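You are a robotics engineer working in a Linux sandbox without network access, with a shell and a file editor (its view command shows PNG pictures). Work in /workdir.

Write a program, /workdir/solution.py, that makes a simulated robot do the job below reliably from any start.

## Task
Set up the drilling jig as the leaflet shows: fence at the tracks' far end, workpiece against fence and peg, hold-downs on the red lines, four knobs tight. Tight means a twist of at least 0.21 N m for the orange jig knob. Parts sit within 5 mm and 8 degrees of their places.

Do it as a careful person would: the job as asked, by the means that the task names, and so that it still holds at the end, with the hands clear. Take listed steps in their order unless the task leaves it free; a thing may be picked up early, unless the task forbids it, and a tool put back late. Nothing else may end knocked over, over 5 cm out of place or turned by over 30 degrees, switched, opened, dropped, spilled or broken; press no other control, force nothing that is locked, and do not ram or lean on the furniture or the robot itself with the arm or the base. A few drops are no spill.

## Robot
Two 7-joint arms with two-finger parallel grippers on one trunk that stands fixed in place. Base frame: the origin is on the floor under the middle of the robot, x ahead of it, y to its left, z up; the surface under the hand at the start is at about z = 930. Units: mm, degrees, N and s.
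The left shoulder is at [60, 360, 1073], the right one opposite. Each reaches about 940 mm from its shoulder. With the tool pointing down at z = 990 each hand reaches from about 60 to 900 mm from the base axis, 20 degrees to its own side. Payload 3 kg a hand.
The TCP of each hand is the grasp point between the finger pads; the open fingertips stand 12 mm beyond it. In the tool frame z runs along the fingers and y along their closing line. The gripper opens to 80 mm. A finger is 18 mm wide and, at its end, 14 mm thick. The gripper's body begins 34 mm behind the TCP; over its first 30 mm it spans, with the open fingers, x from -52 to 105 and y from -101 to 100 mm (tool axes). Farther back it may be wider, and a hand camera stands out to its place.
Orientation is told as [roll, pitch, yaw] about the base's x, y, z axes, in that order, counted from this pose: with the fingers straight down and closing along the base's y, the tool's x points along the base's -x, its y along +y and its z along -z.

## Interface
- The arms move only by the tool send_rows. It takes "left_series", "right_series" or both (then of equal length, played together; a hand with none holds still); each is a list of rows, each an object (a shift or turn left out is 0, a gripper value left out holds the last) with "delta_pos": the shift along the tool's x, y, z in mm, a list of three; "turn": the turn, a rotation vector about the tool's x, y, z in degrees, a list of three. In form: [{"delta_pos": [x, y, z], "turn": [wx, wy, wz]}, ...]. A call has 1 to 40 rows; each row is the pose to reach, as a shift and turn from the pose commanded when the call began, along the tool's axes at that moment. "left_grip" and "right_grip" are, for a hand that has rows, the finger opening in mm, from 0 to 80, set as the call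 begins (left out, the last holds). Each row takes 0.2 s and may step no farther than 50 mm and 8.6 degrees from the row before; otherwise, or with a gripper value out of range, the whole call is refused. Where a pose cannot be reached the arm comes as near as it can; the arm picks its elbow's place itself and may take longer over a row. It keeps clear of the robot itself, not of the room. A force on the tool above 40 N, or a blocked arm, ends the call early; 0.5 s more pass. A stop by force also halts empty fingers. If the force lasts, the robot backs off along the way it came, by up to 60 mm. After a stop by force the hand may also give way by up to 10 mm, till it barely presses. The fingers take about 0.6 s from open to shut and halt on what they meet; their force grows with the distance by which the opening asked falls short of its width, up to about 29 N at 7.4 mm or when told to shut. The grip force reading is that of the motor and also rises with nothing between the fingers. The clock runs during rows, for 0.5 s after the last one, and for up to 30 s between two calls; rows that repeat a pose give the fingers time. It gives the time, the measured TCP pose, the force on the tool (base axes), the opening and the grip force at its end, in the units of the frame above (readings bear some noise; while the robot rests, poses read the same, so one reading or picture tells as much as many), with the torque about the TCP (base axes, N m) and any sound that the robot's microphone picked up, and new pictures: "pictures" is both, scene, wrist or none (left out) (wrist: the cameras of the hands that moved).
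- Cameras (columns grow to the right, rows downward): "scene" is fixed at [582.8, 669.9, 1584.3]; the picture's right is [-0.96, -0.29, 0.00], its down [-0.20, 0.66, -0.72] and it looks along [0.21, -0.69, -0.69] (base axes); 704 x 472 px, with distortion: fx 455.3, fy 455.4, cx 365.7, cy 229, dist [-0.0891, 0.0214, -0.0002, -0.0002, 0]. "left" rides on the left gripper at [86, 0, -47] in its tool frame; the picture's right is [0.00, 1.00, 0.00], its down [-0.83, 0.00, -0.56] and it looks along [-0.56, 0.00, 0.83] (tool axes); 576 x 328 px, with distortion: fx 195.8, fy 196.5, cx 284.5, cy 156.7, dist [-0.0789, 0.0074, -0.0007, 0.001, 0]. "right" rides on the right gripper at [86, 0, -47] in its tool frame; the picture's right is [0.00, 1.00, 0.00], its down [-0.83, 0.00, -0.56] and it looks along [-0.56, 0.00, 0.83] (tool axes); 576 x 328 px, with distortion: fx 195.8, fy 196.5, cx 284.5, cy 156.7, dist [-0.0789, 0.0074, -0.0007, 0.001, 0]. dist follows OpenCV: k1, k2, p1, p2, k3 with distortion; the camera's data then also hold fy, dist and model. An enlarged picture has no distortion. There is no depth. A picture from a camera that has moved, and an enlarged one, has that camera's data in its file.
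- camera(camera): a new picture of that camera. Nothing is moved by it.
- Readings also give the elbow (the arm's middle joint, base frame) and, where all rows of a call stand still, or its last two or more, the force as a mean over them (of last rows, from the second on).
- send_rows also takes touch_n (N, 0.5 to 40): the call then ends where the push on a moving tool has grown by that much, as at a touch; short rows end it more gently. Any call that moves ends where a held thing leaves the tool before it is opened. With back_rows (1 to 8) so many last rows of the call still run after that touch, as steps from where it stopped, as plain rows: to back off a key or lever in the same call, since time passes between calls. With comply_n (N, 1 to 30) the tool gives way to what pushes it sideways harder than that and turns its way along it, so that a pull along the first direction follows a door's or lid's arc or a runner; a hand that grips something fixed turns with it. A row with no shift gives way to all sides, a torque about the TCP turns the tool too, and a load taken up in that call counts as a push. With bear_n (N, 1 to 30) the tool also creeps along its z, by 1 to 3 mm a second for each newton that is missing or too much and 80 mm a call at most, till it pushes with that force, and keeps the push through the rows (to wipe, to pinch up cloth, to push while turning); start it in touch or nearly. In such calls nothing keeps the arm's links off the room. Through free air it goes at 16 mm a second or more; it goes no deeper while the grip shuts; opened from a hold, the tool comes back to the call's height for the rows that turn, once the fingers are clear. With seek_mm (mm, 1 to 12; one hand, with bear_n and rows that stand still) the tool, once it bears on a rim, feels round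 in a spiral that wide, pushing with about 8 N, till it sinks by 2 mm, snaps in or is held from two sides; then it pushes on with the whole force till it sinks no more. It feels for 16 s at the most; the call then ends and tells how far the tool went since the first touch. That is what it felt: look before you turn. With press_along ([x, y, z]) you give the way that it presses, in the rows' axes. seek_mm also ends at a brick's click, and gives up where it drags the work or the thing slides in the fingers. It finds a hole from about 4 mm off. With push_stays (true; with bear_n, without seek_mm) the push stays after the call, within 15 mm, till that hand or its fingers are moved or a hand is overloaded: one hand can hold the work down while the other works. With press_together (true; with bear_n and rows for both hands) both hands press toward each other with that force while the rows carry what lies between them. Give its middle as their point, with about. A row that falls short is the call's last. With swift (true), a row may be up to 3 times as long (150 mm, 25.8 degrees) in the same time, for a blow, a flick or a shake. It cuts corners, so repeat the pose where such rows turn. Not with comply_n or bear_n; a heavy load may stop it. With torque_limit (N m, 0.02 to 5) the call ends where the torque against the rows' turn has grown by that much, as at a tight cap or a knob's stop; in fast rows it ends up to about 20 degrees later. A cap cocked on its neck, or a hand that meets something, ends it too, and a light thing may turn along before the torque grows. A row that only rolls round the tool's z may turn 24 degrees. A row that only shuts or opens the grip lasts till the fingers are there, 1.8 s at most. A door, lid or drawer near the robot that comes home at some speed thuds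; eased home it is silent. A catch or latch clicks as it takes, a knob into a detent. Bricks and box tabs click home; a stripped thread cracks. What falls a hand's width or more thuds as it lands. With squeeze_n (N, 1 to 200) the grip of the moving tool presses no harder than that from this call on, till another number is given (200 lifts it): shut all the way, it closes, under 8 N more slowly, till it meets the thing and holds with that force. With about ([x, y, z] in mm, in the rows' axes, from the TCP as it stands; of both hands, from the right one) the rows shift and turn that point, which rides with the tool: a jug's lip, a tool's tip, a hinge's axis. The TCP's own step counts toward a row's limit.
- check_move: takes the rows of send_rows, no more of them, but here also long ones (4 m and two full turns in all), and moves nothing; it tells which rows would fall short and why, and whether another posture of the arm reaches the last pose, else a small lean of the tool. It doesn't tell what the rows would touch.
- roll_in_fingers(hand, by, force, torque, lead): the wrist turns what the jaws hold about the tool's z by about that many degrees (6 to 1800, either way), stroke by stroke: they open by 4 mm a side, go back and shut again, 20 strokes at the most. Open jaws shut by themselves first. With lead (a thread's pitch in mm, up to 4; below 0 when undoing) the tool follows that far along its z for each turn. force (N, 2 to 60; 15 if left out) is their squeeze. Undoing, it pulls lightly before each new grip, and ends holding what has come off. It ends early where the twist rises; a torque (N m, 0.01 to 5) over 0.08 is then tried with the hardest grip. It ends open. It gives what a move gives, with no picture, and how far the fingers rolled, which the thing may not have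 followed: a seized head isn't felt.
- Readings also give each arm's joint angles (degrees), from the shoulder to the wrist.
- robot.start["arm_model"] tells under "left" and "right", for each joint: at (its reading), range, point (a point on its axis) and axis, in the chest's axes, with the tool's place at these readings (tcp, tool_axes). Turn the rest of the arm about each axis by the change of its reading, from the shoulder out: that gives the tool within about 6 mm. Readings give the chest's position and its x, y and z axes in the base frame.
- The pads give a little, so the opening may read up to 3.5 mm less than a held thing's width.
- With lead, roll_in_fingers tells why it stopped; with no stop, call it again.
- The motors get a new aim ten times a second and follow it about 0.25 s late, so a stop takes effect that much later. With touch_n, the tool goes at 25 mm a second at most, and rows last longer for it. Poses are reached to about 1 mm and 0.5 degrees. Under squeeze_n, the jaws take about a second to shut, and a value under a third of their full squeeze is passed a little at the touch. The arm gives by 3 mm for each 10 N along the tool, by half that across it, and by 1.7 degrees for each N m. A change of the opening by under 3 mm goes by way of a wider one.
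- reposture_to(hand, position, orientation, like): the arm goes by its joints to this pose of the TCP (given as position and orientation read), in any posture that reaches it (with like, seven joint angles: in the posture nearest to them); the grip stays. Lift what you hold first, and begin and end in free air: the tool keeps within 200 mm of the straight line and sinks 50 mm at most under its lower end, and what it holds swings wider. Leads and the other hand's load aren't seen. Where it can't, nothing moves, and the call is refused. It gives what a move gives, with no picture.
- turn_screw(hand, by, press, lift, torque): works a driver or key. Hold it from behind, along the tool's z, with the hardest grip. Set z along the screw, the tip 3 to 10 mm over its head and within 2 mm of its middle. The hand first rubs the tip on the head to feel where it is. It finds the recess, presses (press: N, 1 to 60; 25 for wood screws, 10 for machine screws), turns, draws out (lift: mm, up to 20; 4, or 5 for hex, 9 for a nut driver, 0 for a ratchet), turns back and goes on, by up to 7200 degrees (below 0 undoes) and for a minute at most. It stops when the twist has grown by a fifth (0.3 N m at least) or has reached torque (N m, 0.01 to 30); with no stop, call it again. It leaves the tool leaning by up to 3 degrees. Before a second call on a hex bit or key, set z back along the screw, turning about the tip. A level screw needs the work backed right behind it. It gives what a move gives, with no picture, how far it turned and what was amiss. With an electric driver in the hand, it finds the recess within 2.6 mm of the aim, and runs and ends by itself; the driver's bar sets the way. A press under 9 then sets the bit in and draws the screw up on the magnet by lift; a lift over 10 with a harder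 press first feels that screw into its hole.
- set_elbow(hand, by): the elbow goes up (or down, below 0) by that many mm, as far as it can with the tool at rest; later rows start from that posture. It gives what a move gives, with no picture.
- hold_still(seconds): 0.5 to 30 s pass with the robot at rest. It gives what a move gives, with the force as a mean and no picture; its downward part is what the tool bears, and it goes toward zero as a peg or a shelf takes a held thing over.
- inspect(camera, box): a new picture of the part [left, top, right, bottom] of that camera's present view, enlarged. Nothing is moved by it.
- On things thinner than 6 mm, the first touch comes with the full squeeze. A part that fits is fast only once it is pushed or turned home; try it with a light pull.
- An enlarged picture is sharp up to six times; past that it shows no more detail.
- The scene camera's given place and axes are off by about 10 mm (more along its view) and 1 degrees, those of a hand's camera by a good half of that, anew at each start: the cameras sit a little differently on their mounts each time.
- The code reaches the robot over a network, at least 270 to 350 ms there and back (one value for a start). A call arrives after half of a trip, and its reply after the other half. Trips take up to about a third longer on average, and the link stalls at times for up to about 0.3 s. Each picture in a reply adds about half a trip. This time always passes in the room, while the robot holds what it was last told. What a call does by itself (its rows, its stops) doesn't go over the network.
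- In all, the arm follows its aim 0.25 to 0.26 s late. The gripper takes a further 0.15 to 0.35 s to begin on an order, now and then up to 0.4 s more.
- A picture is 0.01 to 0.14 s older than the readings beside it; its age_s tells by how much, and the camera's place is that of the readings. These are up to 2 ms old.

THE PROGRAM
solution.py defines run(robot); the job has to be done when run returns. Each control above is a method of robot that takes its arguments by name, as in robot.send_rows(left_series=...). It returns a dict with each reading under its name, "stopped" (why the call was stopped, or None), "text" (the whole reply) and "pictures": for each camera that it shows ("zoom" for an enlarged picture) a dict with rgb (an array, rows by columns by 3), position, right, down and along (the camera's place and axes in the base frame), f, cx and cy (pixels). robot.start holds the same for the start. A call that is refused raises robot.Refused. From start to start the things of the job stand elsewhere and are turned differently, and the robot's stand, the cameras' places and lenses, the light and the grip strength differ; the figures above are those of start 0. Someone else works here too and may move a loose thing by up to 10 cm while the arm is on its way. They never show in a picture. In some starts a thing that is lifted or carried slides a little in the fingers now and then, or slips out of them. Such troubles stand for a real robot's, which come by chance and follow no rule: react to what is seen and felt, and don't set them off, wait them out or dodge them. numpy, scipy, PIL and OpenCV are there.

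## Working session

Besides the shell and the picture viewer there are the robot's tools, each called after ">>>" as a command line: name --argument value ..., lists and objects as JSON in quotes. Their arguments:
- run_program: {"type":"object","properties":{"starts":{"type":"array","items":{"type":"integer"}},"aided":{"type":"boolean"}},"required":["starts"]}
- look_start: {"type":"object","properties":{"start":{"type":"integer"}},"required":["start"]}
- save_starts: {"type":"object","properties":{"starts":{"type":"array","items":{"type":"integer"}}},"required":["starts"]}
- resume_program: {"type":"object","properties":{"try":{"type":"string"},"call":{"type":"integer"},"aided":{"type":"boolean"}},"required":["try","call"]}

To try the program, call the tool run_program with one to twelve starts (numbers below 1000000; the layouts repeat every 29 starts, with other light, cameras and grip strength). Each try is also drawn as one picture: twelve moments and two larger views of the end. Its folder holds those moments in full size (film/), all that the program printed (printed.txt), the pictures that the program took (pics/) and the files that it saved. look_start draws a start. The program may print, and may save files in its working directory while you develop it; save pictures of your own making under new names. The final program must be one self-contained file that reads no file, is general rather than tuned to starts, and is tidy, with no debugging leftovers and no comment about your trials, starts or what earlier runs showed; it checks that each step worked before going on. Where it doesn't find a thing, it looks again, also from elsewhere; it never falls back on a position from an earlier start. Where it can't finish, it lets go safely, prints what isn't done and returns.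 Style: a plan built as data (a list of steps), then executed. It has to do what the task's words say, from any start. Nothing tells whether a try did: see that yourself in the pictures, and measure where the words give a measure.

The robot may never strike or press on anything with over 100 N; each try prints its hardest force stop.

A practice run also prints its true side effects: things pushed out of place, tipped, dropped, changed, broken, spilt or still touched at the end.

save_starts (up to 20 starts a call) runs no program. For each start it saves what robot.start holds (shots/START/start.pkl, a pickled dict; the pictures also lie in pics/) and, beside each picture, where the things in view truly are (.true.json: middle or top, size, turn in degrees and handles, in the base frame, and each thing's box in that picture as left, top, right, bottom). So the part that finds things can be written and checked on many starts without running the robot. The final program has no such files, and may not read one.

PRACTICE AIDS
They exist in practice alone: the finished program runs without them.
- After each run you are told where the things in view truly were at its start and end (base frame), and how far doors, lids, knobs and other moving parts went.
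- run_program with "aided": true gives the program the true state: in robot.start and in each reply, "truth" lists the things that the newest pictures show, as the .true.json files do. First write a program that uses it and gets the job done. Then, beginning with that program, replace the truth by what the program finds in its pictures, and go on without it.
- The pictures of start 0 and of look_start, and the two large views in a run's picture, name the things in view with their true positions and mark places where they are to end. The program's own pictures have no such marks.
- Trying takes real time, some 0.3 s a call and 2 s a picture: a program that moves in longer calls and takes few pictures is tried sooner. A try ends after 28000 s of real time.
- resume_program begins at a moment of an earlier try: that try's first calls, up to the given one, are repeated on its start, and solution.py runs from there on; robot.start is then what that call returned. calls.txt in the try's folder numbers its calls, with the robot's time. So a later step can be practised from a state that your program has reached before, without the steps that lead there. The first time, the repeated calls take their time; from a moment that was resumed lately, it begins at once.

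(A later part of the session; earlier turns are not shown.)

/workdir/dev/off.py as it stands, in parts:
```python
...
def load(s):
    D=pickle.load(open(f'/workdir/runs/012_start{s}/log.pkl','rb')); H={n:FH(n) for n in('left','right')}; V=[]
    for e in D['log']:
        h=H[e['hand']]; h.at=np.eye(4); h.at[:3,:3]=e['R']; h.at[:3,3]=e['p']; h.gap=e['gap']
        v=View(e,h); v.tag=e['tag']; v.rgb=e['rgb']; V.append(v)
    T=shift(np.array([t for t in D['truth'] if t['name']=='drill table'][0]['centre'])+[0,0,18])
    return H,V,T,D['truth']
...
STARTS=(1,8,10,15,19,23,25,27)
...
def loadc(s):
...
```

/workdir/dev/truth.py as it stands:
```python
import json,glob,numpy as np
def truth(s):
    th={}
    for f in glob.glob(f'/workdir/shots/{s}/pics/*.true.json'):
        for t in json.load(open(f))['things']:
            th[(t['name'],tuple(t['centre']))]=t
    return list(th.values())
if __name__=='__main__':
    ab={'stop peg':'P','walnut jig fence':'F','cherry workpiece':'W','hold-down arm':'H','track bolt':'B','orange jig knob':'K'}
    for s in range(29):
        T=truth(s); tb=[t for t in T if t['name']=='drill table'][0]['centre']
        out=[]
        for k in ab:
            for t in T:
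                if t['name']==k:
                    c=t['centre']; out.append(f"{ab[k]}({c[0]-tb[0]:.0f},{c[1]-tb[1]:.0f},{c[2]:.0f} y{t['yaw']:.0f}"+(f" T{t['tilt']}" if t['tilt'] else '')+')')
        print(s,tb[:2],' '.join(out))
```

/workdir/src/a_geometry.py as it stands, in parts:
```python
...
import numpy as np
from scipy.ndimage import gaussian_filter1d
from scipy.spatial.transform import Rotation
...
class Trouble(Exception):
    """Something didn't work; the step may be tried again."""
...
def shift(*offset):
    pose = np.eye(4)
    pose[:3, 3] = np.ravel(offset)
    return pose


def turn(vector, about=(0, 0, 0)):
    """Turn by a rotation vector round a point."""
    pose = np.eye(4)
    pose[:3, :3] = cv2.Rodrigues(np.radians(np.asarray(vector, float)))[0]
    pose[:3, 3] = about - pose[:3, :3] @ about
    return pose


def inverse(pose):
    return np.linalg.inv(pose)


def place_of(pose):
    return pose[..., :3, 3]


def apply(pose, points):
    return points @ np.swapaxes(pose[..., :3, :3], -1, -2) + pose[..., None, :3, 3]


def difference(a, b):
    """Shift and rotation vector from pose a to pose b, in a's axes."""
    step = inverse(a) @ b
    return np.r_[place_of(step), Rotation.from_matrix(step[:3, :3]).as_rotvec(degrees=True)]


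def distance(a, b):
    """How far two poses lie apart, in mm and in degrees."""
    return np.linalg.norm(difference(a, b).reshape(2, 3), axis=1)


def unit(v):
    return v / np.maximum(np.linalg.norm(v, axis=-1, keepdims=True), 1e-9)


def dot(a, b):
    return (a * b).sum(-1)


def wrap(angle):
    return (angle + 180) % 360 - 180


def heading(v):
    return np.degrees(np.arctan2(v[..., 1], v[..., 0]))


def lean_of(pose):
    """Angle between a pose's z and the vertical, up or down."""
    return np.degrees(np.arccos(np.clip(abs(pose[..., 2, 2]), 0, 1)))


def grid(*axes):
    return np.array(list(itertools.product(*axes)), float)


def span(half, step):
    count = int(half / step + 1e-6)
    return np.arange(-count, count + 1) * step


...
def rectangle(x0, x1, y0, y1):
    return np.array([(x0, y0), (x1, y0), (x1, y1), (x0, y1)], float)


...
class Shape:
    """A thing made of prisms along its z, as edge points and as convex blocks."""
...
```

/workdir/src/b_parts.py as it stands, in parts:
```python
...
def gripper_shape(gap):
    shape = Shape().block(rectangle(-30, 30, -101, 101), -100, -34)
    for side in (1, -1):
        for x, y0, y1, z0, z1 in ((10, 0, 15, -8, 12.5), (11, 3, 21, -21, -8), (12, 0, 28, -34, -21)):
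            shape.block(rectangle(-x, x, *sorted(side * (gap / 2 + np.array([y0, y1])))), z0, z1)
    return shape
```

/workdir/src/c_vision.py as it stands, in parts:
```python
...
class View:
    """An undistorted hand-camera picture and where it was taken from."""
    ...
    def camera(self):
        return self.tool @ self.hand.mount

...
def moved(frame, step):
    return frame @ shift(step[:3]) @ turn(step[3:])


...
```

```bash
cd /workdir; python3 dev/truth.py | cut -c1-260
```

```text
0 [710.0, -10.0] P(59,359,964 y142) F(5,207,958 y0) W(-40,-224,952 y-24) H(-166,-374,942 y-41 T90) H(117,-266,949 y-166 T16) B(-60,395,955 y-16) B(159,344,967 y39) B(-138,280,967 y-109) B(145,45,967 y-89) K(-148,-278,953 y174) K(-125,-442,941 y25) K(-52,-310,9
1 [710.0, -60.0] P(190,300,964 y117) F(5,207,958 y0) W(-55,-209,952 y0) H(-44,-428,937 y39 T16) H(81,-265,949 y-126 T16) B(-180,183,955 y-22) B(-118,417,955 y155) B(-29,418,937 y89 T98) B(-188,295,955 y-10) K(-203,-236,941 y-170 T180) K(-170,-366,941 y168) K(-
2 [710.0, -60.0] P(140,317,964 y-126) F(50,217,958 y179) W(-55,-209,952 y0) H(-176,-277,943 y166 T6) H(130,-316,949 y92 T16) B(132,278,967 y16) B(-154,390,955 y60) B(-191,151,955 y-96) B(51,367,967 y-146) K(-95,-285,953 y-180) K(-160,-392,941 y-124) K(44,-325,
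3 [710.0, 90.0] P(100,346,964 y169) F(5,207,958 y0) W(-55,-209,952 y0) H(-100,-422,937 y-124 T16) H(125,-357,949 y142 T16) B(-38,256,967 y78) B(69,403,955 y-111) B(20,422,955 y-46) B(-131,308,967 y-51) K(-176,-290,945 y-70 T90) K(-173,-401,941 y17) K(-20,-285,
4 [710.0, 40.0] P(132,285,964 y93) F(5,207,958 y0) W(-55,-209,952 y0) H(-183,-137,942 y-74 T90) H(-125,-421,937 y-122 T16) B(92,399,955 y11) B(-72,260,967 y111) B(178,264,967 y99) B(196,206,967 y127) K(-95,-285,953 y180) K(-73,-358,953 y3) K(68,-234,953 y-27) 
5 [760.0, -10.0] P(48,260,964 y147) F(5,207,958 y0) W(-55,-209,952 y0) H(15,-427,937 y-64 T16) H(-167,-196,943 y117 T6) B(-28,419,955 y170) B(-162,131,955 y-17) B(-181,236,955 y10) B(-188,308,955 y10) K(-111,-288,953 y-6) K(-197,-284,941 y154 T180) K(-47,-271,
6 [710.0, 40.0] P(148,352,964 y-125) F(5,207,958 y0) W(-55,-209,952 y0) H(-180,-114,937 y91 T16) H(146,-327,949 y72 T16) B(-7,425,938 y-6 T101) B(-52,396,955 y8) B(194,193,967 y53) B(199,147,967 y39) K(-82,-268,953 y-2) K(-118,-346,953 y48) K(55,-292,953 y1) K
7 [710.0, 40.0] P(179,322,964 y39) F(5,207,958 y0) W(-55,-209,952 y0) H(100,-226,958 y-128) H(75,-420,937 y153 T16) B(-187,305,955 y-115) B(133,337,967 y135) B(-166,67,955 y106) B(-121,282,967 y-34) K(-175,-247,941 y103) K(-121,-314,953 y150) K(2,-298,953 y73)
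8 [710.0, 40.0] P(83,394,952 y167) F(15,231,958 y1) W(-55,-209,952 y0) H(55,-224,955 y109 T34) H(140,-241,958 y-90) B(5,355,967 y85) B(82,336,967 y-76) B(151,38,967 y-108) B(-38,393,955 y22) K(-201,-290,941 y175 T180) K(-87,-393,941 y82) K(-43,-275,953 y-44) K
9 [710.0, -10.0] P(54,268,964 y-129) F(25,200,958 y5) W(-55,-209,952 y0) H(80,-241,958 y-90) H(22,-408,937 y-16 T16) B(61,393,955 y23) B(-130,299,967 y103) B(112,368,967 y-98) B(166,295,967 y167) K(-95,-319,953 y-28) K(-99,-449,941 y14) K(34,-300,953 y-5) K(-4
10 [710.0, 40.0] P(167,269,964 y-27) F(5,207,958 y0) W(-55,-209,952 y0) H(111,-383,950 y-144 T90) H(70,-300,949 y21 T16) B(-197,12,937 y-6 T98) B(68,342,967 y22) B(-148,337,967 y124) B(-97,420,955 y-53) K(-95,-285,953 y-180) K(-164,-311,945 y79 T90) K(-42,-274
11 [710.0, 90.0] P(94,348,964 y-128) F(2,248,958 y163) W(-55,-209,952 y0) H(70,-210,958 y-118) H(76,-388,943 y-78 T6) B(-147,348,967 y-50) B(-161,64,955 y-177) B(140,362,967 y-130) B(194,277,967 y83) K(-95,-285,953 y180) K(-95,-350,953 y180) K(7,-285,953 y-119
12 [710.0, 40.0] P(113,367,964 y-171) F(5,207,958 y0) W(-55,-209,952 y0) H(106,-212,958 y-74) H(81,-404,942 y8 T90) B(-34,316,967 y-23) B(-23,431,955 y156) B(-185,253,955 y-55) B(134,326,967 y135) K(-173,-293,941 y-131) K(-138,-432,941 y-148) K(-2,-285,953 y-1
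13 [710.0, 40.0] P(177,333,964 y103) F(47,190,958 y1) W(-55,-209,952 y0) H(100,-191,958 y156) H(121,-353,949 y-163 T16) B(34,252,967 y100) B(134,355,967 y-37) B(164,260,967 y-66) B(-181,376,955 y-135) K(-122,-285,953 y-117) K(-90,-443,941 y-149) K(-30,-325,953
14 [710.0, 40.0] P(135,369,964 y-79) F(-27,210,958 y-6) W(-55,-209,952 y0) H(16,-411,943 y-95 T6) H(140,-241,958 y-90) B(-31,416,955 y-45) B(-166,126,955 y-96) B(-100,388,955 y77) B(-195,356,937 y-171 T98) K(-95,-285,953 y180) K(-155,-388,945 y179 T90) K(26,-3
15 [710.0, 40.0] P(15,405,938 y10 T90) F(5,207,958 y0) W(-55,-209,952 y0) H(157,-253,949 y-134 T16) H(70,-402,942 y-174 T90) B(-134,335,967 y-4) B(-180,6,955 y161) B(-177,254,955 y94) B(-47,285,967 y-156) K(-172,-250,941 y-104) K(-181,-366,941 y11) K(5,-298,95
16 [760.0, 90.0] P(106,338,964 y-23) F(5,207,958 y0) W(-55,-209,952 y0) H(-33,-425,937 y150 T16) H(83,-250,949 y0 T16) B(-94,421,938 y3 T101) B(-147,11,967 y44) B(177,268,967 y145) B(-184,339,955 y57) K(-147,-323,953 y109) K(-95,-350,953 y-180) K(43,-327,953 y
17 [710.0, 40.0] P(144,323,964 y178) F(5,207,958 y0) W(-55,-209,952 y0) H(101,-375,943 y-124 T6) H(110,-266,949 y95 T16) B(70,372,967 y14) B(27,294,967 y-164) B(-8,428,955 y-47) B(-166,300,955 y151) K(-176,-301,941 y-12) K(-110,-405,941 y81) K(-66,-297,953 y10
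18 [710.0, 40.0] P(111,348,964 y-156) F(-35,212,958 y-177) W(-55,-209,952 y0) H(47,-271,949 y-8 T16) H(144,-313,949 y-70 T16) B(164,338,967 y-90) B(-178,294,955 y104) B(-167,95,955 y139) B(192,279,967 y78) K(-95,-285,953 y180) K(-75,-361,953 y67) K(-20,-285,95
19 [710.0, 40.0] P(59,341,964 y59) F(5,207,958 y0) W(-55,-209,952 y0) H(50,-345,948 y87 T18) H(127,-271,949 y-113 T16) B(87,394,955 y107) B(-166,240,955 y-104) B(30,302,967 y-104) B(184,221,967 y-150) K(-187,-226,941 y-22) K(-176,-349,941 y-145) K(-10,-276,953
20 [710.0, -60.0] P(177,273,964 y114) F(5,207,958 y0) W(-55,-209,952 y0) H(77,-288,949 y-1 T16) H(-73,-421,937 y-88 T16) B(-176,24,955 y50) B(24,426,955 y-146) B(174,105,967 y-4) B(-59,259,967 y-104) K(-191,-268,941 y105) K(-186,-379,941 y-85) K(0,-290,953 y97
21 [710.0, 40.0] P(120,320,964 y-170) F(5,207,958 y0) W(-55,-209,952 y0) H(109,-223,958 y-134) H(-160,-314,943 y-129 T6) B(55,401,955 y159) B(49,290,967 y144) B(-164,398,955 y58) B(-104,350,967 y92) K(-95,-285,953 y180) K(-111,-425,941 y-24) K(41,-323,953 y14)
22 [760.0, 90.0] P(185,325,964 y5) F(5,207,958 y0) W(-55,-209,952 y0) H(-142,-372,944 y106 T25) H(156,-356,949 y-152 T16) B(29,412,955 y-175) B(40,275,967 y-39) B(-177,97,955 y-128) B(-26,423,955 y-158) K(-95,-285,953 y180) K(-73,-358,953 y53) K(65,-320,953 y1
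23 [710.0, -10.0] P(62,410,938 y9 T90) F(5,207,958 y0) W(-55,-209,952 y0) H(-32,-420,937 y-47 T16) H(113,-297,949 y55 T16) B(23,389,955 y-147) B(-188,107,937 y9 T98) B(173,272,967 y47) B(-195,260,937 y179 T98) K(-132,-273,953 y178) K(-73,-314,953 y-115) K(8,-2
24 [710.0, -10.0] P(70,365,964 y-164) F(5,207,958 y0) W(-55,-209,952 y0) H(-106,-345,949 y1 T16) H(67,-281,949 y141 T16) B(-31,306,967 y-29) B(-176,199,955 y-99) B(-24,369,967 y-34) B(142,333,967 y168) K(-95,-285,953 y180) K(-76,-399,941 y73) K(-24,-308,953 y1
25 [710.0, 40.0] P(154,339,964 y-9) F(5,207,958 y0) W(-55,-209,952 y0) H(-120,-444,937 y12 T16) H(27,-358,943 y-72 T6) B(126,293,967 y16) B(48,322,967 y-94) B(146,-29,967 y-180) B(31,269,967 y154) K(-198,-309,941 y-68 T180) K(-81,-362,953 y-123) K(-20,-285,953
26 [710.0, 40.0] P(45,369,964 y-30) F(-13,218,958 y-176) W(-55,-209,952 y0) H(129,-275,949 y-30 T16) H(82,-381,943 y-165 T6) B(170,287,967 y-59) B(128,366,967 y122) B(196,110,967 y-47) B(-140,277,967 y75) K(-168,-302,941 y101) K(-140,-409,941 y11 T180) K(-35,-
27 [760.0, -10.0] P(69,396,952 y-65) F(5,207,958 y0) W(-55,-209,952 y0) H(-176,-367,942 y93 T90) H(104,-331,949 y-21 T16) B(-144,307,967 y41) B(-178,129,955 y-144) B(-121,417,938 y0 T101) B(152,55,967 y39) K(-95,-285,953 y-180) K(-94,-406,945 y-11 T90) K(9,-28
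28 [710.0, 40.0] P(69,402,952 y166) F(5,207,958 y0) W(-55,-209,952 y0) H(-67,-463,937 y85 T16) H(-182,-387,937 y95 T16) B(35,308,967 y104) B(51,360,967 y-67) B(-46,420,938 y-2 T101) B(-190,351,938 y-91 T101) K(-187,-261,941 y-138) K(-122,-335,953 y82) K(-20,-2
```

View /workdir/start0/pics/000_scene.png

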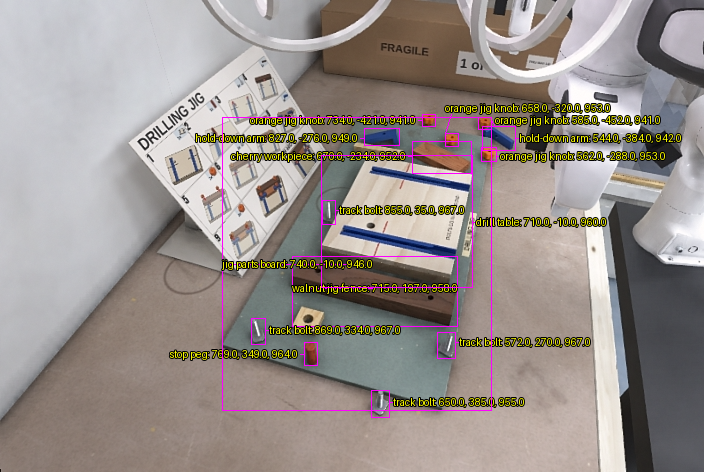

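```bash
cd /workdir; python3 -c "
import pickle,numpy as np
d=pickle.load(open('shots/3/start.pkl','rb'))
print([k for k in d]); print({k:v for k,v in d['pictures']['left'].items() if k!='rgb'})
for j in d['arm_model']['left'].items(): print(j)
D=pickle.load(open('runs/012_start8/log.pkl','rb')); print(D['log'][1]['keys'], D['log'][1]['box']); print(D['truth'][3])
"; head -12 runs/010_start0/calls.txt | cut -c1-200; grep -h -i -E "stop|touch" runs/01[01]_start0/printed.txt | cut -c1-330 | head -20
cd dev; python3 -c "
from off import *
for s in STARTS:
    H,V,T,tr=loadc(s); print(s,[H[n].cast for n in H])
"; python3 -m pyflakes --version; python3 --version
```

```text
['stopped', 'text', 'clock', 'left_position', 'left_orientation', 'left_force', 'left_moment', 'left_finger_gap', 'left_grip_force', 'left_joint angles', 'left_elbow', 'right_position', 'right_orientation', 'right_force', 'right_moment', 'right_finger_gap', 'right_grip_force', 'right_joint angles', 'right_elbow', 'chest position', 'chest axes', 'pictures', 'arm_model']
{'position': array([ 477.8,  215.9, 1307.9]), 'right': array([-1.e-04,  1.e+00, -9.e-04]), 'down': array([8.258e-01, 6.000e-04, 5.638e-01]), 'along': array([ 5.638e-01, -6.000e-04, -8.258e-01]), 'f': 195.8, 'cx': 284.5, 'cy': 156.7, 'fy': 196.5, 'dist': array([-0.0789,  0.0074, -0.0007,  0.001 ,  0.    ]), 'model': 'radial', 'age_s': 0.035}
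('at', [8.75, -5.96, 6.77, 97.55, 0.7, 88.36, 15.46])
('range', [[-164.0, 164.0], [-99.0, 99.0], [-164.0, 164.0], [6.0, 174.0], [-164.0, 164.0], [-33.0, 179.0], [-209.0, 119.0]])
('point', [[60.0, 360.0, 0.0], [60.0, 360.0, 0.0], [27.6, 365.0, 314.3], [106.7, 343.0, 322.8], [478.6, 239.1, 394.3], [478.6, 239.1, 394.3], [563.4, 215.6, 287.3]])
('axis', [[0.0, 0.0, -1.0], [0.152, 0.9884, 0.0], [0.1025, -0.0158, -0.9946], [0.2669, 0.9636, 0.0122], [-0.9634, 0.2665, 0.0285], [0.2666, 0.9638, 0.0], [-0.0001, 0.0, 1.0]])
('slides', [False, False, False, False, False, False, False])
('tcp', [563.4, 215.6, 187.3])
('tool_axes', [[-1.0, 0.0, -0.0001], [0.0, 1.0, 0.0], [0.0001, 0.0, -1.0]])
{'position': array([ 535.1,   79.2, 1137.4]), 'right': array([ 2.5e-03,  1.0e+00, -9.0e-04]), 'down': array([ 0.8269, -0.0015,  0.5625]), 'along': array([ 0.5625, -0.0022, -0.8269]), 'f': 655.4, 'cx': 177.3, 'cy': -54.5, 'age_s': 0.018} [235, 173, 396, 265]
{'name': 'hold-down arm', 'centre': [765.0, -184.0, 955.0], 'size': [82.0, 24.0, 32.0], 'yaw': 109.0, 'tilt': 34, 'foot_top_z': [925.0, 984.0]}
1 1.5 s send_rows
2 3.5 s send_rows
3 5.2 s send_rows
4 6.9 s send_rows
5 7.9 s send_rows
6 8.9 s send_rows
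7 10.5 s send_rows
8 11.7 s send_rows
9 14.5 s send_rows
10 15.9 s send_rows
11 18.3 s send_rows
12 19.7 s send_rows
floor t 19.7 p [609.4, 90.2, 1005.6] o [0.0, 0.1, -89.7] F [-0.4, -0.4, 0.7] M [-0.01, -0.01, 0.0] gap 7.0 29.2 ["stopped in row 3 (left hand): the force on the tool changed by as much as was asked; the commanded pose now lies on the row's line, as far along as the tool got"]
uplips t 25.6 p [654.1, 89.3, 1006.2] o [0.0, 0.1, -89.7] F [0.2, 0.0, 0.0] M [-0.02, 0.0, -0.01] gap 7.0 28.8 ["stopped in row 3 (left hand): the force on the tool changed by as much as was asked; the commanded pose now lies on the row's line, as far along as the tool got"]
slide t 33.9 p [796.2, 89.1, 1005.8] o [0.0, 0.1, -89.8] F [0.6, 0.2, -0.7] M [-0.01, 0.01, 0.0] gap 7.0 28.4 ["stopped in row 15 (left hand): the force on the tool changed by as much as was asked; the commanded pose now lies on the row's line, as far along as the tool got"]
floor t 56.3 p [610.1, -110.2, 1005.1] o [-0.1, 0.0, -90.1] F [0.5, 0.0, 0.5] M [0.0, 0.01, 0.05] gap 6.8 28.7 ["stopped in row 4 (left hand): the force on the tool changed by as much as was asked; the commanded pose now lies on the row's line, as far along as the tool got"]
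uplips t 62.5 p [654.4, -110.0, 1005.6] o [0.0, -0.1, -90.1] F [-0.2, -1.0, -1.6] M [0.0, -0.05, -0.03] gap 6.8 29.0 ["stopped in row 3 (left hand): the force on the tool changed by as much as was asked; the commanded pose now lies on the row's line, as far along as the tool got"]
slide t 83.0 p [794.6, -110.3, 1006.0] o [0.0, 0.0, 0.0] F [0.1, -0.1, 3.6] M [0.01, -0.06, -0.03] gap 7.1 28.8 ["stopped in row 12 (right hand): the force on the tool changed by as much as was asked; the commanded pose now lies on the row's line, as far along as the tool got"]
set t 105.0 p [679.0, 40.2, 999.6] o [0.0, -0.1, 89.7] F [0.5, -0.5, -2.4] M [-0.08, -0.01, 0.0] gap 49.9 28.4 ["stopped in row 7 (left hand): the force on the tool changed by as much as was asked; the commanded pose now lies on the row's line, as far along as the tool got"]
down t 124.4 p [795.9, 29.5, 1004.5] o [0.0, 20.3, 90.1] F [0.9, 0.4, -2.5] M [0.03, -0.02, 0.02] gap 49.9 28.6 ["stopped in row 10 (left hand): the force on the tool changed by as much as was asked; the commanded pose now lies on the row's line, as far along as the tool got"]
touch t 151.4 p [795.0, -110.4, 1034.6] o [0.0, 0.2, -0.1] F [0.7, -0.5, 0.1] M [-0.01, 0.0, 0.0] gap 29.6 29.0 ["stopped in row 5 (right hand): the force on the tool changed by as much as was asked; the commanded pose now lies on the row's line, as far along as the tool got"]
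1 [array([0.08, 0.09], dtype=float32), array([0.07, 0.09], dtype=float32)]
8 [array([0.15, 0.17], dtype=float32), array([0.11, 0.16], dtype=float32)]
10 [array([0.08, 0.1 ], dtype=float32), array([0.08, 0.1 ], dtype=float32)]
15 [array([0.13, 0.14], dtype=float32), array([0.12, 0.14], dtype=float32)]
19 [array([0.09, 0.08], dtype=float32), array([0.08, 0.08], dtype=float32)]
23 [array([0.11, 0.13], dtype=float32), array([0.18, 0.16], dtype=float32)]
25 [array([0.02, 0.07], dtype=float32), array([0.03, 0.07], dtype=float32)]
27 [array([0.1 , 0.12], dtype=float32), array([0.11, 0.12], dtype=float32)]
Python 3.13.15
python3.13: No module named pyflakes
```

```bash
cd /workdir; df -h . | tail -1; ls runs/012_start8 runs/012_start8/pics | head -20; sed -n 1,12p runs/012_start8/calls.txt; grep -h -i "short" runs/00[5-9]_start*/printed.txt | cut -c1-420 | head -5
python3 - <<'E'
import pickle,numpy as np
from PIL import Image
import glob
D=pickle.load(open('runs/012_start8/log.pkl','rb')); f=sorted(glob.glob('runs/012_start8/pics/*zoom*.png')); print(len(f),len(D['log']),f[:3])
print(np.abs(np.array(Image.open(f[1])).astype(int)-D['log'][1]['rgb']).max())
E
```

```text
/dev/vda        252G  2.1G   80G   3% /
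runs/012_start8:
calls.txt
film
film.png
log.pkl
pics
printed.txt
solution.py

runs/012_start8/pics:
000_left.json
000_left.png
000_right.json
000_right.png
000_scene.json
000_scene.png
002_zoom.json
002_zoom.png
003_zoom.json
003_zoom.png
1 2.1 s send_rows
2 2.5 s inspect
3 3.1 s inspect
4 3.6 s inspect
5 7.5 s send_rows
6 7.9 s inspect
7 8.5 s inspect
8 9.1 s inspect
9 12.6 s send_rows
10 12.9 s inspect
11 13.5 s inspect
12 14.1 s inspect
{'stopped': None, 'text': 'right hand would fall short: row 1 (row 1: the arm is stretched; short by 152.0 mm and 0.0 degrees; no clear posture reaches the last pose from here)', 'right hand would fall short': 'row 1 (row 1: the arm is stretched; short by 152.0 mm and 0.0 degrees; no clear posture reaches the last pose from here)', 'pictures': {}}
57 57 ['runs/012_start8/pics/002_zoom.png', 'runs/012_start8/pics/003_zoom.png', 'runs/012_start8/pics/004_zoom.png']
0
```

```bash
cd /workdir; cat > src/d_room.py <<'E'


# ---------------------------------------------------------------- room for the hand

def skin(block, step):
    """Points on the faces of a box."""
    low, high = block.min(0), block.max(0)
    points = grid(*(np.linspace(a, b, int(np.ceil((b - a) / step)) + 1) for a, b in zip(low, high)))
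    return points[((points == low) | (points == high)).any(1)]


FINGERS = np.concatenate([skin(block, 8) for block in gripper_shape(0).blocks[1:]])
FINGER_SIDES = np.repeat([1, -1], len(FINGERS) // 2)
BODY = np.concatenate([skin(np.array(box, float), step) for box, step in (
    ([(-28, -101, -94), (28, 101, -34)], 15), ([(-52, -17, -82), (-30, 17, -46)], 17),
    ([(30, -16, -71), (97, 16, -39)], 17), ([(97, -16, -75), (111, 16, -56)], 17),
    ([(-45, -45, -207), (45, 45, -100)], 30))])


def finger_points(tools, gaps):
    return apply(tools, FINGERS) + (np.multiply.outer(gaps, FINGER_SIDES) / 2)[..., None] * tools[..., None, :3, 1]


def board_shape():
    """The parts board with its two holders, in the table's frame."""
    shape = Shape().block(rectangle(-150, 210, -375, 375), BENCH, BOARD)
    shape.block(rectangle(70, 110, 275, 315), BOARD, BOARD + 16)
    return shape.block(rectangle(50, 170, -214, -200), BOARD, BOARD + 20)


def bounds(table):
    """Where the hand must not go: the leaflet behind the board and the bench's ends."""
    ends = Shape().block(rectangle(-300, 400, 625, 900), BENCH, 250).block(rectangle(-300, 400, -900, -625), BENCH, 250)
    leaflet = Shape().block(rectangle(0, 200, -380, 400), 0, 330)
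    return [(ends, table), (leaflet, table @ shift(238, 0, BENCH) @ turn(20 * Y))]


class Ground:
    """The height of everything on the bench, in cells of 1 mm of the base frame."""
    CORNER, SIZE = np.array([300, -760]), np.array([880, 1520])

    def __init__(self, base, pieces):
        self.heights = {0: np.broadcast_to(base, self.SIZE).astype(np.float32, order='C')}
        for shape, pose in pieces:
            for block, planes in zip(shape.blocks, shape.planes):
                self.add(self.cells(apply(pose, block)), planes[:, :3] @ pose[:3, :3].T, planes[:, 3], place_of(pose))

    def cells(self, points):
        return np.clip(np.rint(points[..., :2] - self.CORNER).astype(int), 0, self.SIZE - 1)

    def add(self, cells, normals, limits, origin):
        (x0, y0), (x1, y1) = cells.min(0), cells.max(0) + 1
        x, y = np.ogrid[x0:x1, y0:y1]
        top, bottom = np.inf, -np.inf
        for nx, ny, nz, limit in np.unique(np.c_[normals, limits + normals @ origin], axis=0):
            z = (limit - nx * (x + self.CORNER[0]) - ny * (y + self.CORNER[1])) / (nz if abs(nz) > 1e-6 else 1e-6)
            top, bottom = (np.minimum(top, z), bottom) if nz >= -1e-6 else (top, np.maximum(bottom, z))
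        patch = self.heights[0][x0:x1, y0:y1]
        np.maximum(patch, top, out=patch, where=top >= bottom)

    def grown(self, reach):
        """The highest ground within reach mm of each cell; for a negative reach the lowest."""
        if reach not in self.heights:
            kernel = cv2.getStructuringElement(cv2.MORPH_RECT if reach % 2 == 0 else cv2.MORPH_CROSS, (3, 3))
            spread = cv2.dilate if reach > 0 else cv2.erode
            self.heights[reach] = spread(self.grown(reach - np.sign(reach)), kernel)
        return self.heights[reach]

    def above(self, points, reach=0):
        """How high points are over the ground within reach mm of them."""
        cells = self.cells(points)
        return points[..., 2] - self.grown(reach)[cells[..., 0], cells[..., 1]]

    def levels(self, centre, radius):
        """The heights of the larger flat surfaces round a place."""
        near = centre + grid(span(radius, 3), span(radius, 3), [0])
        heights, counts = np.unique((near[:, 2] - self.above(near)).round(1), return_counts=True)
        return heights[counts >= min(.08 * len(near), counts.max())][:3]

    def gap(self, shape, pose):
        """How far a shape floats over the ground or, below 0, is sunk into it."""
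        points = apply(pose, shape.edges[:, 0])
        return max(self.above(points, 3).min(), 0) + min(self.above(points, -3).min(), 0)

    def hit(self, eye, ray, height):
        """Where a ray from the eye first comes within that height of the ground."""
        points = eye + np.outer(np.arange(30, 700, 2), unit(ray))
        low = self.above(points, -2) < height
        return points[low.argmax()] if low.any() else None

    def crowding(self, tools, gaps):
        """What open-fingered tool poses cost for lack of room; infinite where the hand would touch."""
        costs = np.full(len(tools), np.inf)
        rough = np.flatnonzero(self.above(apply(tools, np.r_[FINGERS[::12], BODY[::12]])).min(-1) > 0)
        for rows in np.array_split(rough, len(rough) // 400 + 1):
            fingers, body = finger_points(tools[rows], gaps[rows]), apply(tools[rows], BODY)
            fits, roomy = ((self.above(fingers, side).min(-1) > low) & (self.above(body, side + 3).min(-1) > low + 3)
                           for side, low in ((2, 1), (7, 2.2)))
            costs[rows] = np.where(roomy, 0, np.where(fits, 4, np.inf))
        return costs
E
cat > src/e_hand.py <<'E'


# ---------------------------------------------------------------- moving

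DOWN = np.diag([-1., 1, -1, 1])     # the tool with its fingers straight down, closing along the base's y
WIDE_OPEN = 80
FULL_REACH = 711                    # from the shoulder to the wrist, short of a straight elbow
CEILING = 1135                      # the hand stays under what hangs over the bench


def tool_pose(settings):
    """The tool's pose from its place, its twist about the vertical and its lean toward x and y."""
    x, y, z, twist, lean_x, lean_y = settings
    return shift(x, y, z) @ turn((lean_y, -lean_x, 0)) @ turn(twist * Z) @ DOWN


def between(a, b, mm, degrees):
    """Even steps from pose a to pose b, without a."""
    step = difference(a, b)
    count = int(max(distance(a, b) / (mm, degrees))) + 1
    return [moved(a, step * (k + 1) / count) for k in range(count)]


class Hand:
    """One arm with its gripper and camera. aim is the pose last commanded, at the one last read."""

    def __init__(self, robot, name, side):
        self.robot, self.name, self.side = robot, name, side
        self.shoulder = np.array([60, 360 * side, 1073])
        self.rest = tool_pose((400, 420 * side, 1120, 0, 0, 0))
        self.lens = {key: robot.start['pictures'][name][key] for key in ('f', 'cx', 'cy', 'dist')}
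        self.mount, self.cast = MOUNT, np.float32([.1, .12])
        self.load = self.held = None        # the thing in the fingers, and its pose in the tool's frame
        self.read(robot.start)
        self.aim = self.at

    def read(self, reply):
        position, angles, self.gap, force, moment = (
            np.array(reply[f'{self.name}_{key}'], float)[()]
            for key in ('position', 'orientation', 'finger_gap', 'force', 'moment'))
        self.at = shift(position) @ turn(Rotation.from_euler('xyz', angles, degrees=True).as_rotvec(degrees=True)) @ DOWN
        self.force, self.moment = force, moment

    def posture(self, tools):
        """For tool poses: the wrist's place from the shoulder, the arm's bearing and the hand's spin on the arm."""
        axis = tools[..., :3, 2]
        arm = place_of(tools) - 207 * axis - self.shoulder
        wrist = arm - 88 * unit(arm - dot(arm, axis)[..., None] * axis)
        twist = np.degrees(np.arctan2(-tools[..., 1, 0] - tools[..., 0, 1], tools[..., 1, 1] - tools[..., 0, 0]))
        bearing = heading(arm) - 45 * self.side
        return wrist, bearing, wrap(twist - bearing)

    def settings(self, tool):
        """The reverse of tool_pose, with the twist that the wrist can take."""
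        _, bearing, spin = self.posture(tool)
        return np.r_[place_of(tool), bearing + spin, unit(tool[:2, 2]) * lean_of(tool)]

    def strain(self, tools):
        """What tool poses cost the arm; infinite where it can't take them."""
        wrist, _, spin = self.posture(tools)
        reach, lean = np.linalg.norm(wrist, axis=-1), lean_of(tools)
        sideways = np.degrees(abs(dot(np.cross(Z, unit(wrist)), tools[..., :3, 2])))
        spare = 152 - .4 * sideways - abs(spin)
        costs = (lean / 20) ** 2 + (sideways / 30) ** 2 + np.maximum(reach - 700, 0) / 5 + np.maximum(20 - spare, 0) / 8
        return np.where((tools[..., 2, 2] < -.4) & (reach <= FULL_REACH) & (spare >= 0), costs, np.inf)

    def costs(self, ground, tools, gaps):
        """Strain and crowding together."""
        costs = self.strain(tools)
        able = np.isfinite(costs)
        able[able] = ground.above(self.posture(tools[able])[0] + self.shoulder, 14) > 68
        costs[~able] = np.inf
        costs[able] += ground.crowding(tools[able], np.broadcast_to(gaps, able.shape)[able])
        return costs

    def within_reach(self, tool):
        """The pose drawn toward the shoulder as far as needed."""
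        for _ in range(4):
            wrist = self.posture(tool)[0]
            tool = shift(-unit(wrist * (1, 1, 0)) * max(np.linalg.norm(wrist) - FULL_REACH - 1, 0)) @ tool
        return tool

    def sweep(self, a, b, mm, degrees):
        """Reachable poses from settings a to settings b, without a."""
        count = int(max(np.linalg.norm((b - a).reshape(2, 3), axis=1) / (mm, degrees))) + 1
        return [self.within_reach(tool_pose(settings)) for settings in np.linspace(a, b, count + 1)[1:]]

    def rows(self, poses):
        steps = [difference(self.aim, pose).tolist() for pose in poses]
        return {f'{self.name}_series': [dict(delta_pos=step[:3], turn=step[3:]) for step in steps]}

    def can_take(self, poses):
        """Ask the robot whether the arm gets through these poses."""
        stops = [self.settings(pose) for pose in (self.aim, *poses)]
        way = [pose for a, b in zip(stops, stops[1:]) for pose in self.sweep(a, b, 300, 50)]
        try:
            return 'fall short' not in self.robot.check_move(**self.rows(way[:40]))['text']
        except self.robot.Refused:
            return True

    def follow(self, poses, gap=None, **options):
        """Send the poses as rows; True if a touch or a torque ended the move."""
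        if gap is not None:
            options[f'{self.name}_grip'] = float(min(gap, WIDE_OPEN))
        for first in range(0, len(poses), 40):
            reply = self.robot.send_rows(**self.rows(poses[first:first + 40]), **options)
            self.read(reply)
            self.aim = poses[first:first + 40][-1]
            off = distance(self.aim, self.at)
            if reply['stopped'] or (off > (5, 2)).any():
                self.aim = self.at
            if self.load and self.gap < 3:
                raise Trouble(f'the {self.load.kind} slipped out of the fingers')
            if reply['stopped'] and 'as much as was asked' in reply['stopped']:
                return True
            if reply['stopped'] or (off > (15, 6)).any():
                raise Trouble(f'the {self.name} hand did not get there: {reply["stopped"]}')
        return False

    def slide(self, goal, mm=20, **options):
        """Go straight, at mm a row."""
        return self.follow(between(self.aim, goal, mm, 8), **options)

    def settle(self, goal, tolerance=(.45, .2)):
        """Take up what the joints' friction leaves of a move."""
        for _ in range(4):
            if (distance(self.at, goal) < tolerance).all():
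                break
            self.follow(between(self.aim, moved(self.aim, .8 * difference(self.at, goal)), 2, 1))
        self.aim = shift(place_of(self.at)) @ shift(-place_of(goal)) @ goal

    def set_fingers(self, gap):
        self.follow([self.aim], gap)

    def headroom(self, ground, tools, gap):
        """How high the hand and its load are over the ground near them."""
        points = [finger_points(tools, np.full(len(tools), gap)), apply(tools, BODY)]
        if self.load:
            points.append(apply(tools @ self.held, self.load.shape.edges[::2, 0]))
        return ground.above(np.concatenate(points, 1), 12).min(1)

    def travel(self, ground, goal, gap=None):
        """Go up, across as low as is safe, and down."""
        start, end = self.settings(self.aim), self.settings(goal)
        way = np.array([self.aim, *self.sweep(start, end, 35, 7.5)])
        for _ in range(2):
            need = way[:, 2, 3] + 12 - self.headroom(ground, way, max(self.gap, gap or 0))
            need = maximum_filter1d(need, 3)
            need = np.minimum(np.maximum.accumulate(need), np.maximum.accumulate(need[::-1])[::-1])
            lifts = np.maximum(np.minimum(need, CEILING) - way[:, 2, 3], 0)
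            way = np.array([self.within_reach(shift(lift * Z) @ tool) for lift, tool in zip(lifts, way)])
        across = [pose for a, b in zip(way, way[1:]) for pose in between(a, b, 48, 8.4)]
        up, down = self.sweep(start, self.settings(way[0]), 18, 8), self.sweep(self.settings(way[-1]), end, 18, 8)
        if gap is not None and len(up) > 1:
            self.follow(up)
            up = []
        self.follow(up + across + down, gap)

    def look(self, point=None, size=None):
        """The camera's whole picture, or size mm of it round a point."""
        whole = np.array([576, 328])
        box = np.r_[0, 0, whole]
        if point is not None:
            seen = apply(inverse(self.at @ self.mount), point[None])[0]
            flat = seen[:2] / max(seen[2], 20)
            square = min(flat @ flat, 3)
            bent = flat * (1 + self.lens['dist'][0] * square + self.lens['dist'][1] * square ** 2)
            half = np.clip(size * self.lens['f'] / max(seen[2], 20) * np.hypot(1, flat[1]) / whole[1], .17, 1) * whole / 2
            centre = np.clip(self.lens['f'] * bent + (self.lens['cx'], self.lens['cy']), half, whole - half)
            box = np.r_[centre - half, centre + half]
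        return View(self.robot.inspect(camera=self.name, box=box.round().astype(int).tolist())['pictures']['zoom'], self)
E
sed -i 's/from scipy.ndimage import gaussian_filter1d/from scipy.ndimage import gaussian_filter1d, maximum_filter1d/' src/a_geometry.py
cat dev/t1.py dev/t2.py dev/t6.py | head -90
```

```text
from off import *
out={}
for s in STARTS:
    H,V,T,tr=load(s); t0=time.time()
    vs=[v for v in V if ':' not in v.tag]
    tb,sc=calibrate(vs,shift(5,-6,0)@T,(16,12,8,6,4,3,2,1.2,1,1))
    print(s,difference(T,tb),difference(MOUNT,H['left'].mount),difference(MOUNT,H['right'].mount),np.array(sc).min().round(2),np.median(sc).round(2),round(time.time()-t0,1))
    out[s]={n:h.mount for n,h in H.items()}
pickle.dump(out,open('/workdir/dev/mounts.pkl','wb'))
mont([draw(v,[(TABLE,tb)]) for v in vs[:9]],3)
from off import *
import re
# table pinned to its true pose
exec(compile(src[src.index('def calibrate'):].replace('50, 50, 1.5, .02, .02, 5','.01,.01,.01,.001,.001,.001').replace('def calibrate','def calfix'),'x','exec'))
M=pickle.load(open('mounts.pkl','rb')); out={}; R={}
for s in STARTS:
    H,V,T,tr=load(s)
    for n in H: H[n].mount=M[s][n]
    vs=[v for v in V if ':' not in v.tag]
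    tb,sc=calfix(vs,T,(3,2,1.2,1,1)); out[s]={n:h.mount for n,h in H.items()}
    for k,v in enumerate(vs):
        p,q=fit([v],TABLE,T,[5,5,.01,.001,.001,.001 if 'z' in v.tag else 1],(2,1,1,1),frame=T)
        R.setdefault((v.hand.name,k,v.tag),[]).append(difference(T,p)[[0,1,5]])
for k,r in R.items(): print(k,np.mean(r,0),np.std(r,0))
pickle.dump(out,open('mounts_fix.pkl','wb'))
mont([draw(v,[(TABLE,T)]) for v in vs[:9]],3)
from off import *
def bolt(L,W,c,h,r,top,rt,b):
    head=np.array([(L,-W+c),(L,W-c),(L-c,W),(-L+c,W),(-L,W-c),(-L,-W+c),(-L+c,-W),(L-c,-W)])
    s=Shape(pitch=2.5,bevel=b).prism(head,0,h); s.bevel=0
    s.prism(circle(r,corners=16),h,top-1.2)
    k=~((abs(s.edges[:,0,2]-(top-1.2))<1e-6)); s.edges,s.smooth,s.tones=s.edges[k],s.smooth[k],s.tones[k]
    return s.ring(circle(rt,corners=16),top,Z)
def knob(m,a,a2,z0,z1,rb,ht,hb,b):
    star=circle(lambda t:m-a*np.cos(6*t)+a2*np.cos(12*t),corners=72)
    cores=[star[np.add.outer([k,k+24,k+48],[-3,-1,1,3]).ravel()] for k in (6,18)]
    s=Shape('orange',bevel=b).prism(star,z0,z1,cores); s.bevel=0; s.prism(circle(rb),0,z0)
    return s.ring(circle(ht,corners=12),z1,Z,rim=0).ring(circle(hb,corners=12),0,-Z,rim=0)
def hold(x0,x1,xh,w,z0,z1,r,b):
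    s=Shape('blue',bevel=b).prism(rectangle(x0,x1,-w,w),z0,z1).prism(rectangle(x0,xh,-w,w),0,z0)
    return s.ring(circle(r,corners=12),z1,Z,rim=0).ring(circle(r,corners=12),z0,-Z,rim=0)
def peg(r,h,b): return Shape('red',2.5,b).prism(circle(r),0,h)
def work(a,c,h,b): return Shape('cherry',5,b).prism(rectangle(-a,a,-c,c),0,h)
def fence(a,c,h,y,r,b):
    s=Shape('walnut',6,b).prism(rectangle(-a,a,-c,c),0,h)
    for k in(1,-1): s.ring(circle(r,0,y*k,12),h,Z,rim=0)
    return s
P=dict(bolt=[12,9.5,2.5,5,3.9,49,3.1,.1],knob=[15.5,1.9,0,8,22,10,4.5,4,.3],hold=[-32,50,-20,12,20,32,5,.2],peg=[8,45,.3],work=[28,65,20,.3],fence=[25,140,32,100,5.2,.3])
data={s:loadc(s) for s in STARTS}
for kind in sys.argv[1].split(','):
    f=globals()[kind]; x=np.array(P[kind],float); objs={}
    for s,i,k,p,sc,e in pickle.load(open(f'res_{kind}.pkl','rb')):
        v=data[s][1][i]
        if np.linalg.norm(e)<16 and v.project(place_of(p)[None])[1][0]<(.9 if kind=='fence' else .5): objs.setdefault((s,tuple(v.t['centre'])),[]).append((np.linalg.norm(e),p,v))
    O=[]
    for (s,c),l in objs.items():
        p=min(l,key=lambda a:a[0])[1]; t=l[0][2].t; sh=f(*x)
        flat=t['tilt'] in(0,180) and kind!='hold'
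        if flat:
            p=turn(np.cross(p[:3,2],Z*np.sign(p[2,2]))*57.3,place_of(p))@p; lv=t['foot_top_z'][0]; p=shift(0,0,lv-apply(p,sh.corners)[:,2].min())@p
        p=shift((np.array(c)-apply(p,sh.middle[None])[0])*[1,1,0 if flat else 1])@p
        if len(l)>1 or flat: O.append([p,[a[2] for a in l],flat,data[s][2],np.array(c)])
    for reach in (1.5,1.2,1,.8,.7,.7,.6,.6):
        sh=f(*x); dS=[f(*(x+1e-4*np.eye(len(x))[j])) for j in range(len(x))]; N=np.eye(len(x))*.3; g=np.zeros(len(x)); SC=[]
        for o in O:
            p,vs,flat,T,c=o; sp=np.array([5,5,.02,.02,.02,10]) if flat else np.array([5,5,5,5,5,5.])
            p,sc=fit(vs,sh,p,sp,(reach,),[(TABLE,T)]); o[0]=p; SC.append(sc); A=[];W=[];R=[]
            for v in vs:
                pts,pl,miss,w,_=pulls(v,sh,p,reach,[(TABLE,T)])
                if not len(w): continue
                idx=np.linalg.norm(apply(p,sh.edges[:,0])[None]-pts[:,None],axis=2).argmin(1)
                J=np.array([dot((d.edges[idx,0]-sh.edges[idx,0])@p[:3,:3].T,pl)/1e-4 if len(d.edges)==len(sh.edges) else 0*w for d in dS]).T
                A.append(np.c_[slopes(pts,pl,shift(place_of(p))),J]); W.append(w); R.append(miss)
            A,W,R=map(np.concatenate,(A,W,R)); Hs=A.T@(A*W[:,None]); Hs[:6,:6]+=np.diag(1/sp**2); b=A.T@(W*R); K=np.linalg.solve(Hs[:6,:6],Hs[:6,6:]).T
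            N+=Hs[6:,6:]-K@Hs[:6,6:]; g+=b[6:]-K@b[:6]
        x-=np.linalg.solve(N,g)
    print(kind,len(O),x,np.mean(SC).round(3),'centre err',np.mean([abs(apply(o[0],sh.middle[None])[0]-o[4]) for o in O],0))
    ims=[draw(v,[(sh,o[0])],2)[126:526,326:826] for o in O for v in o[1] if v.tag[0]=='H']
    if ims: mont(ims[::max(1,len(ims)//12)][:12],4,f'/workdir/pics/{kind}.png',k=.85)
```

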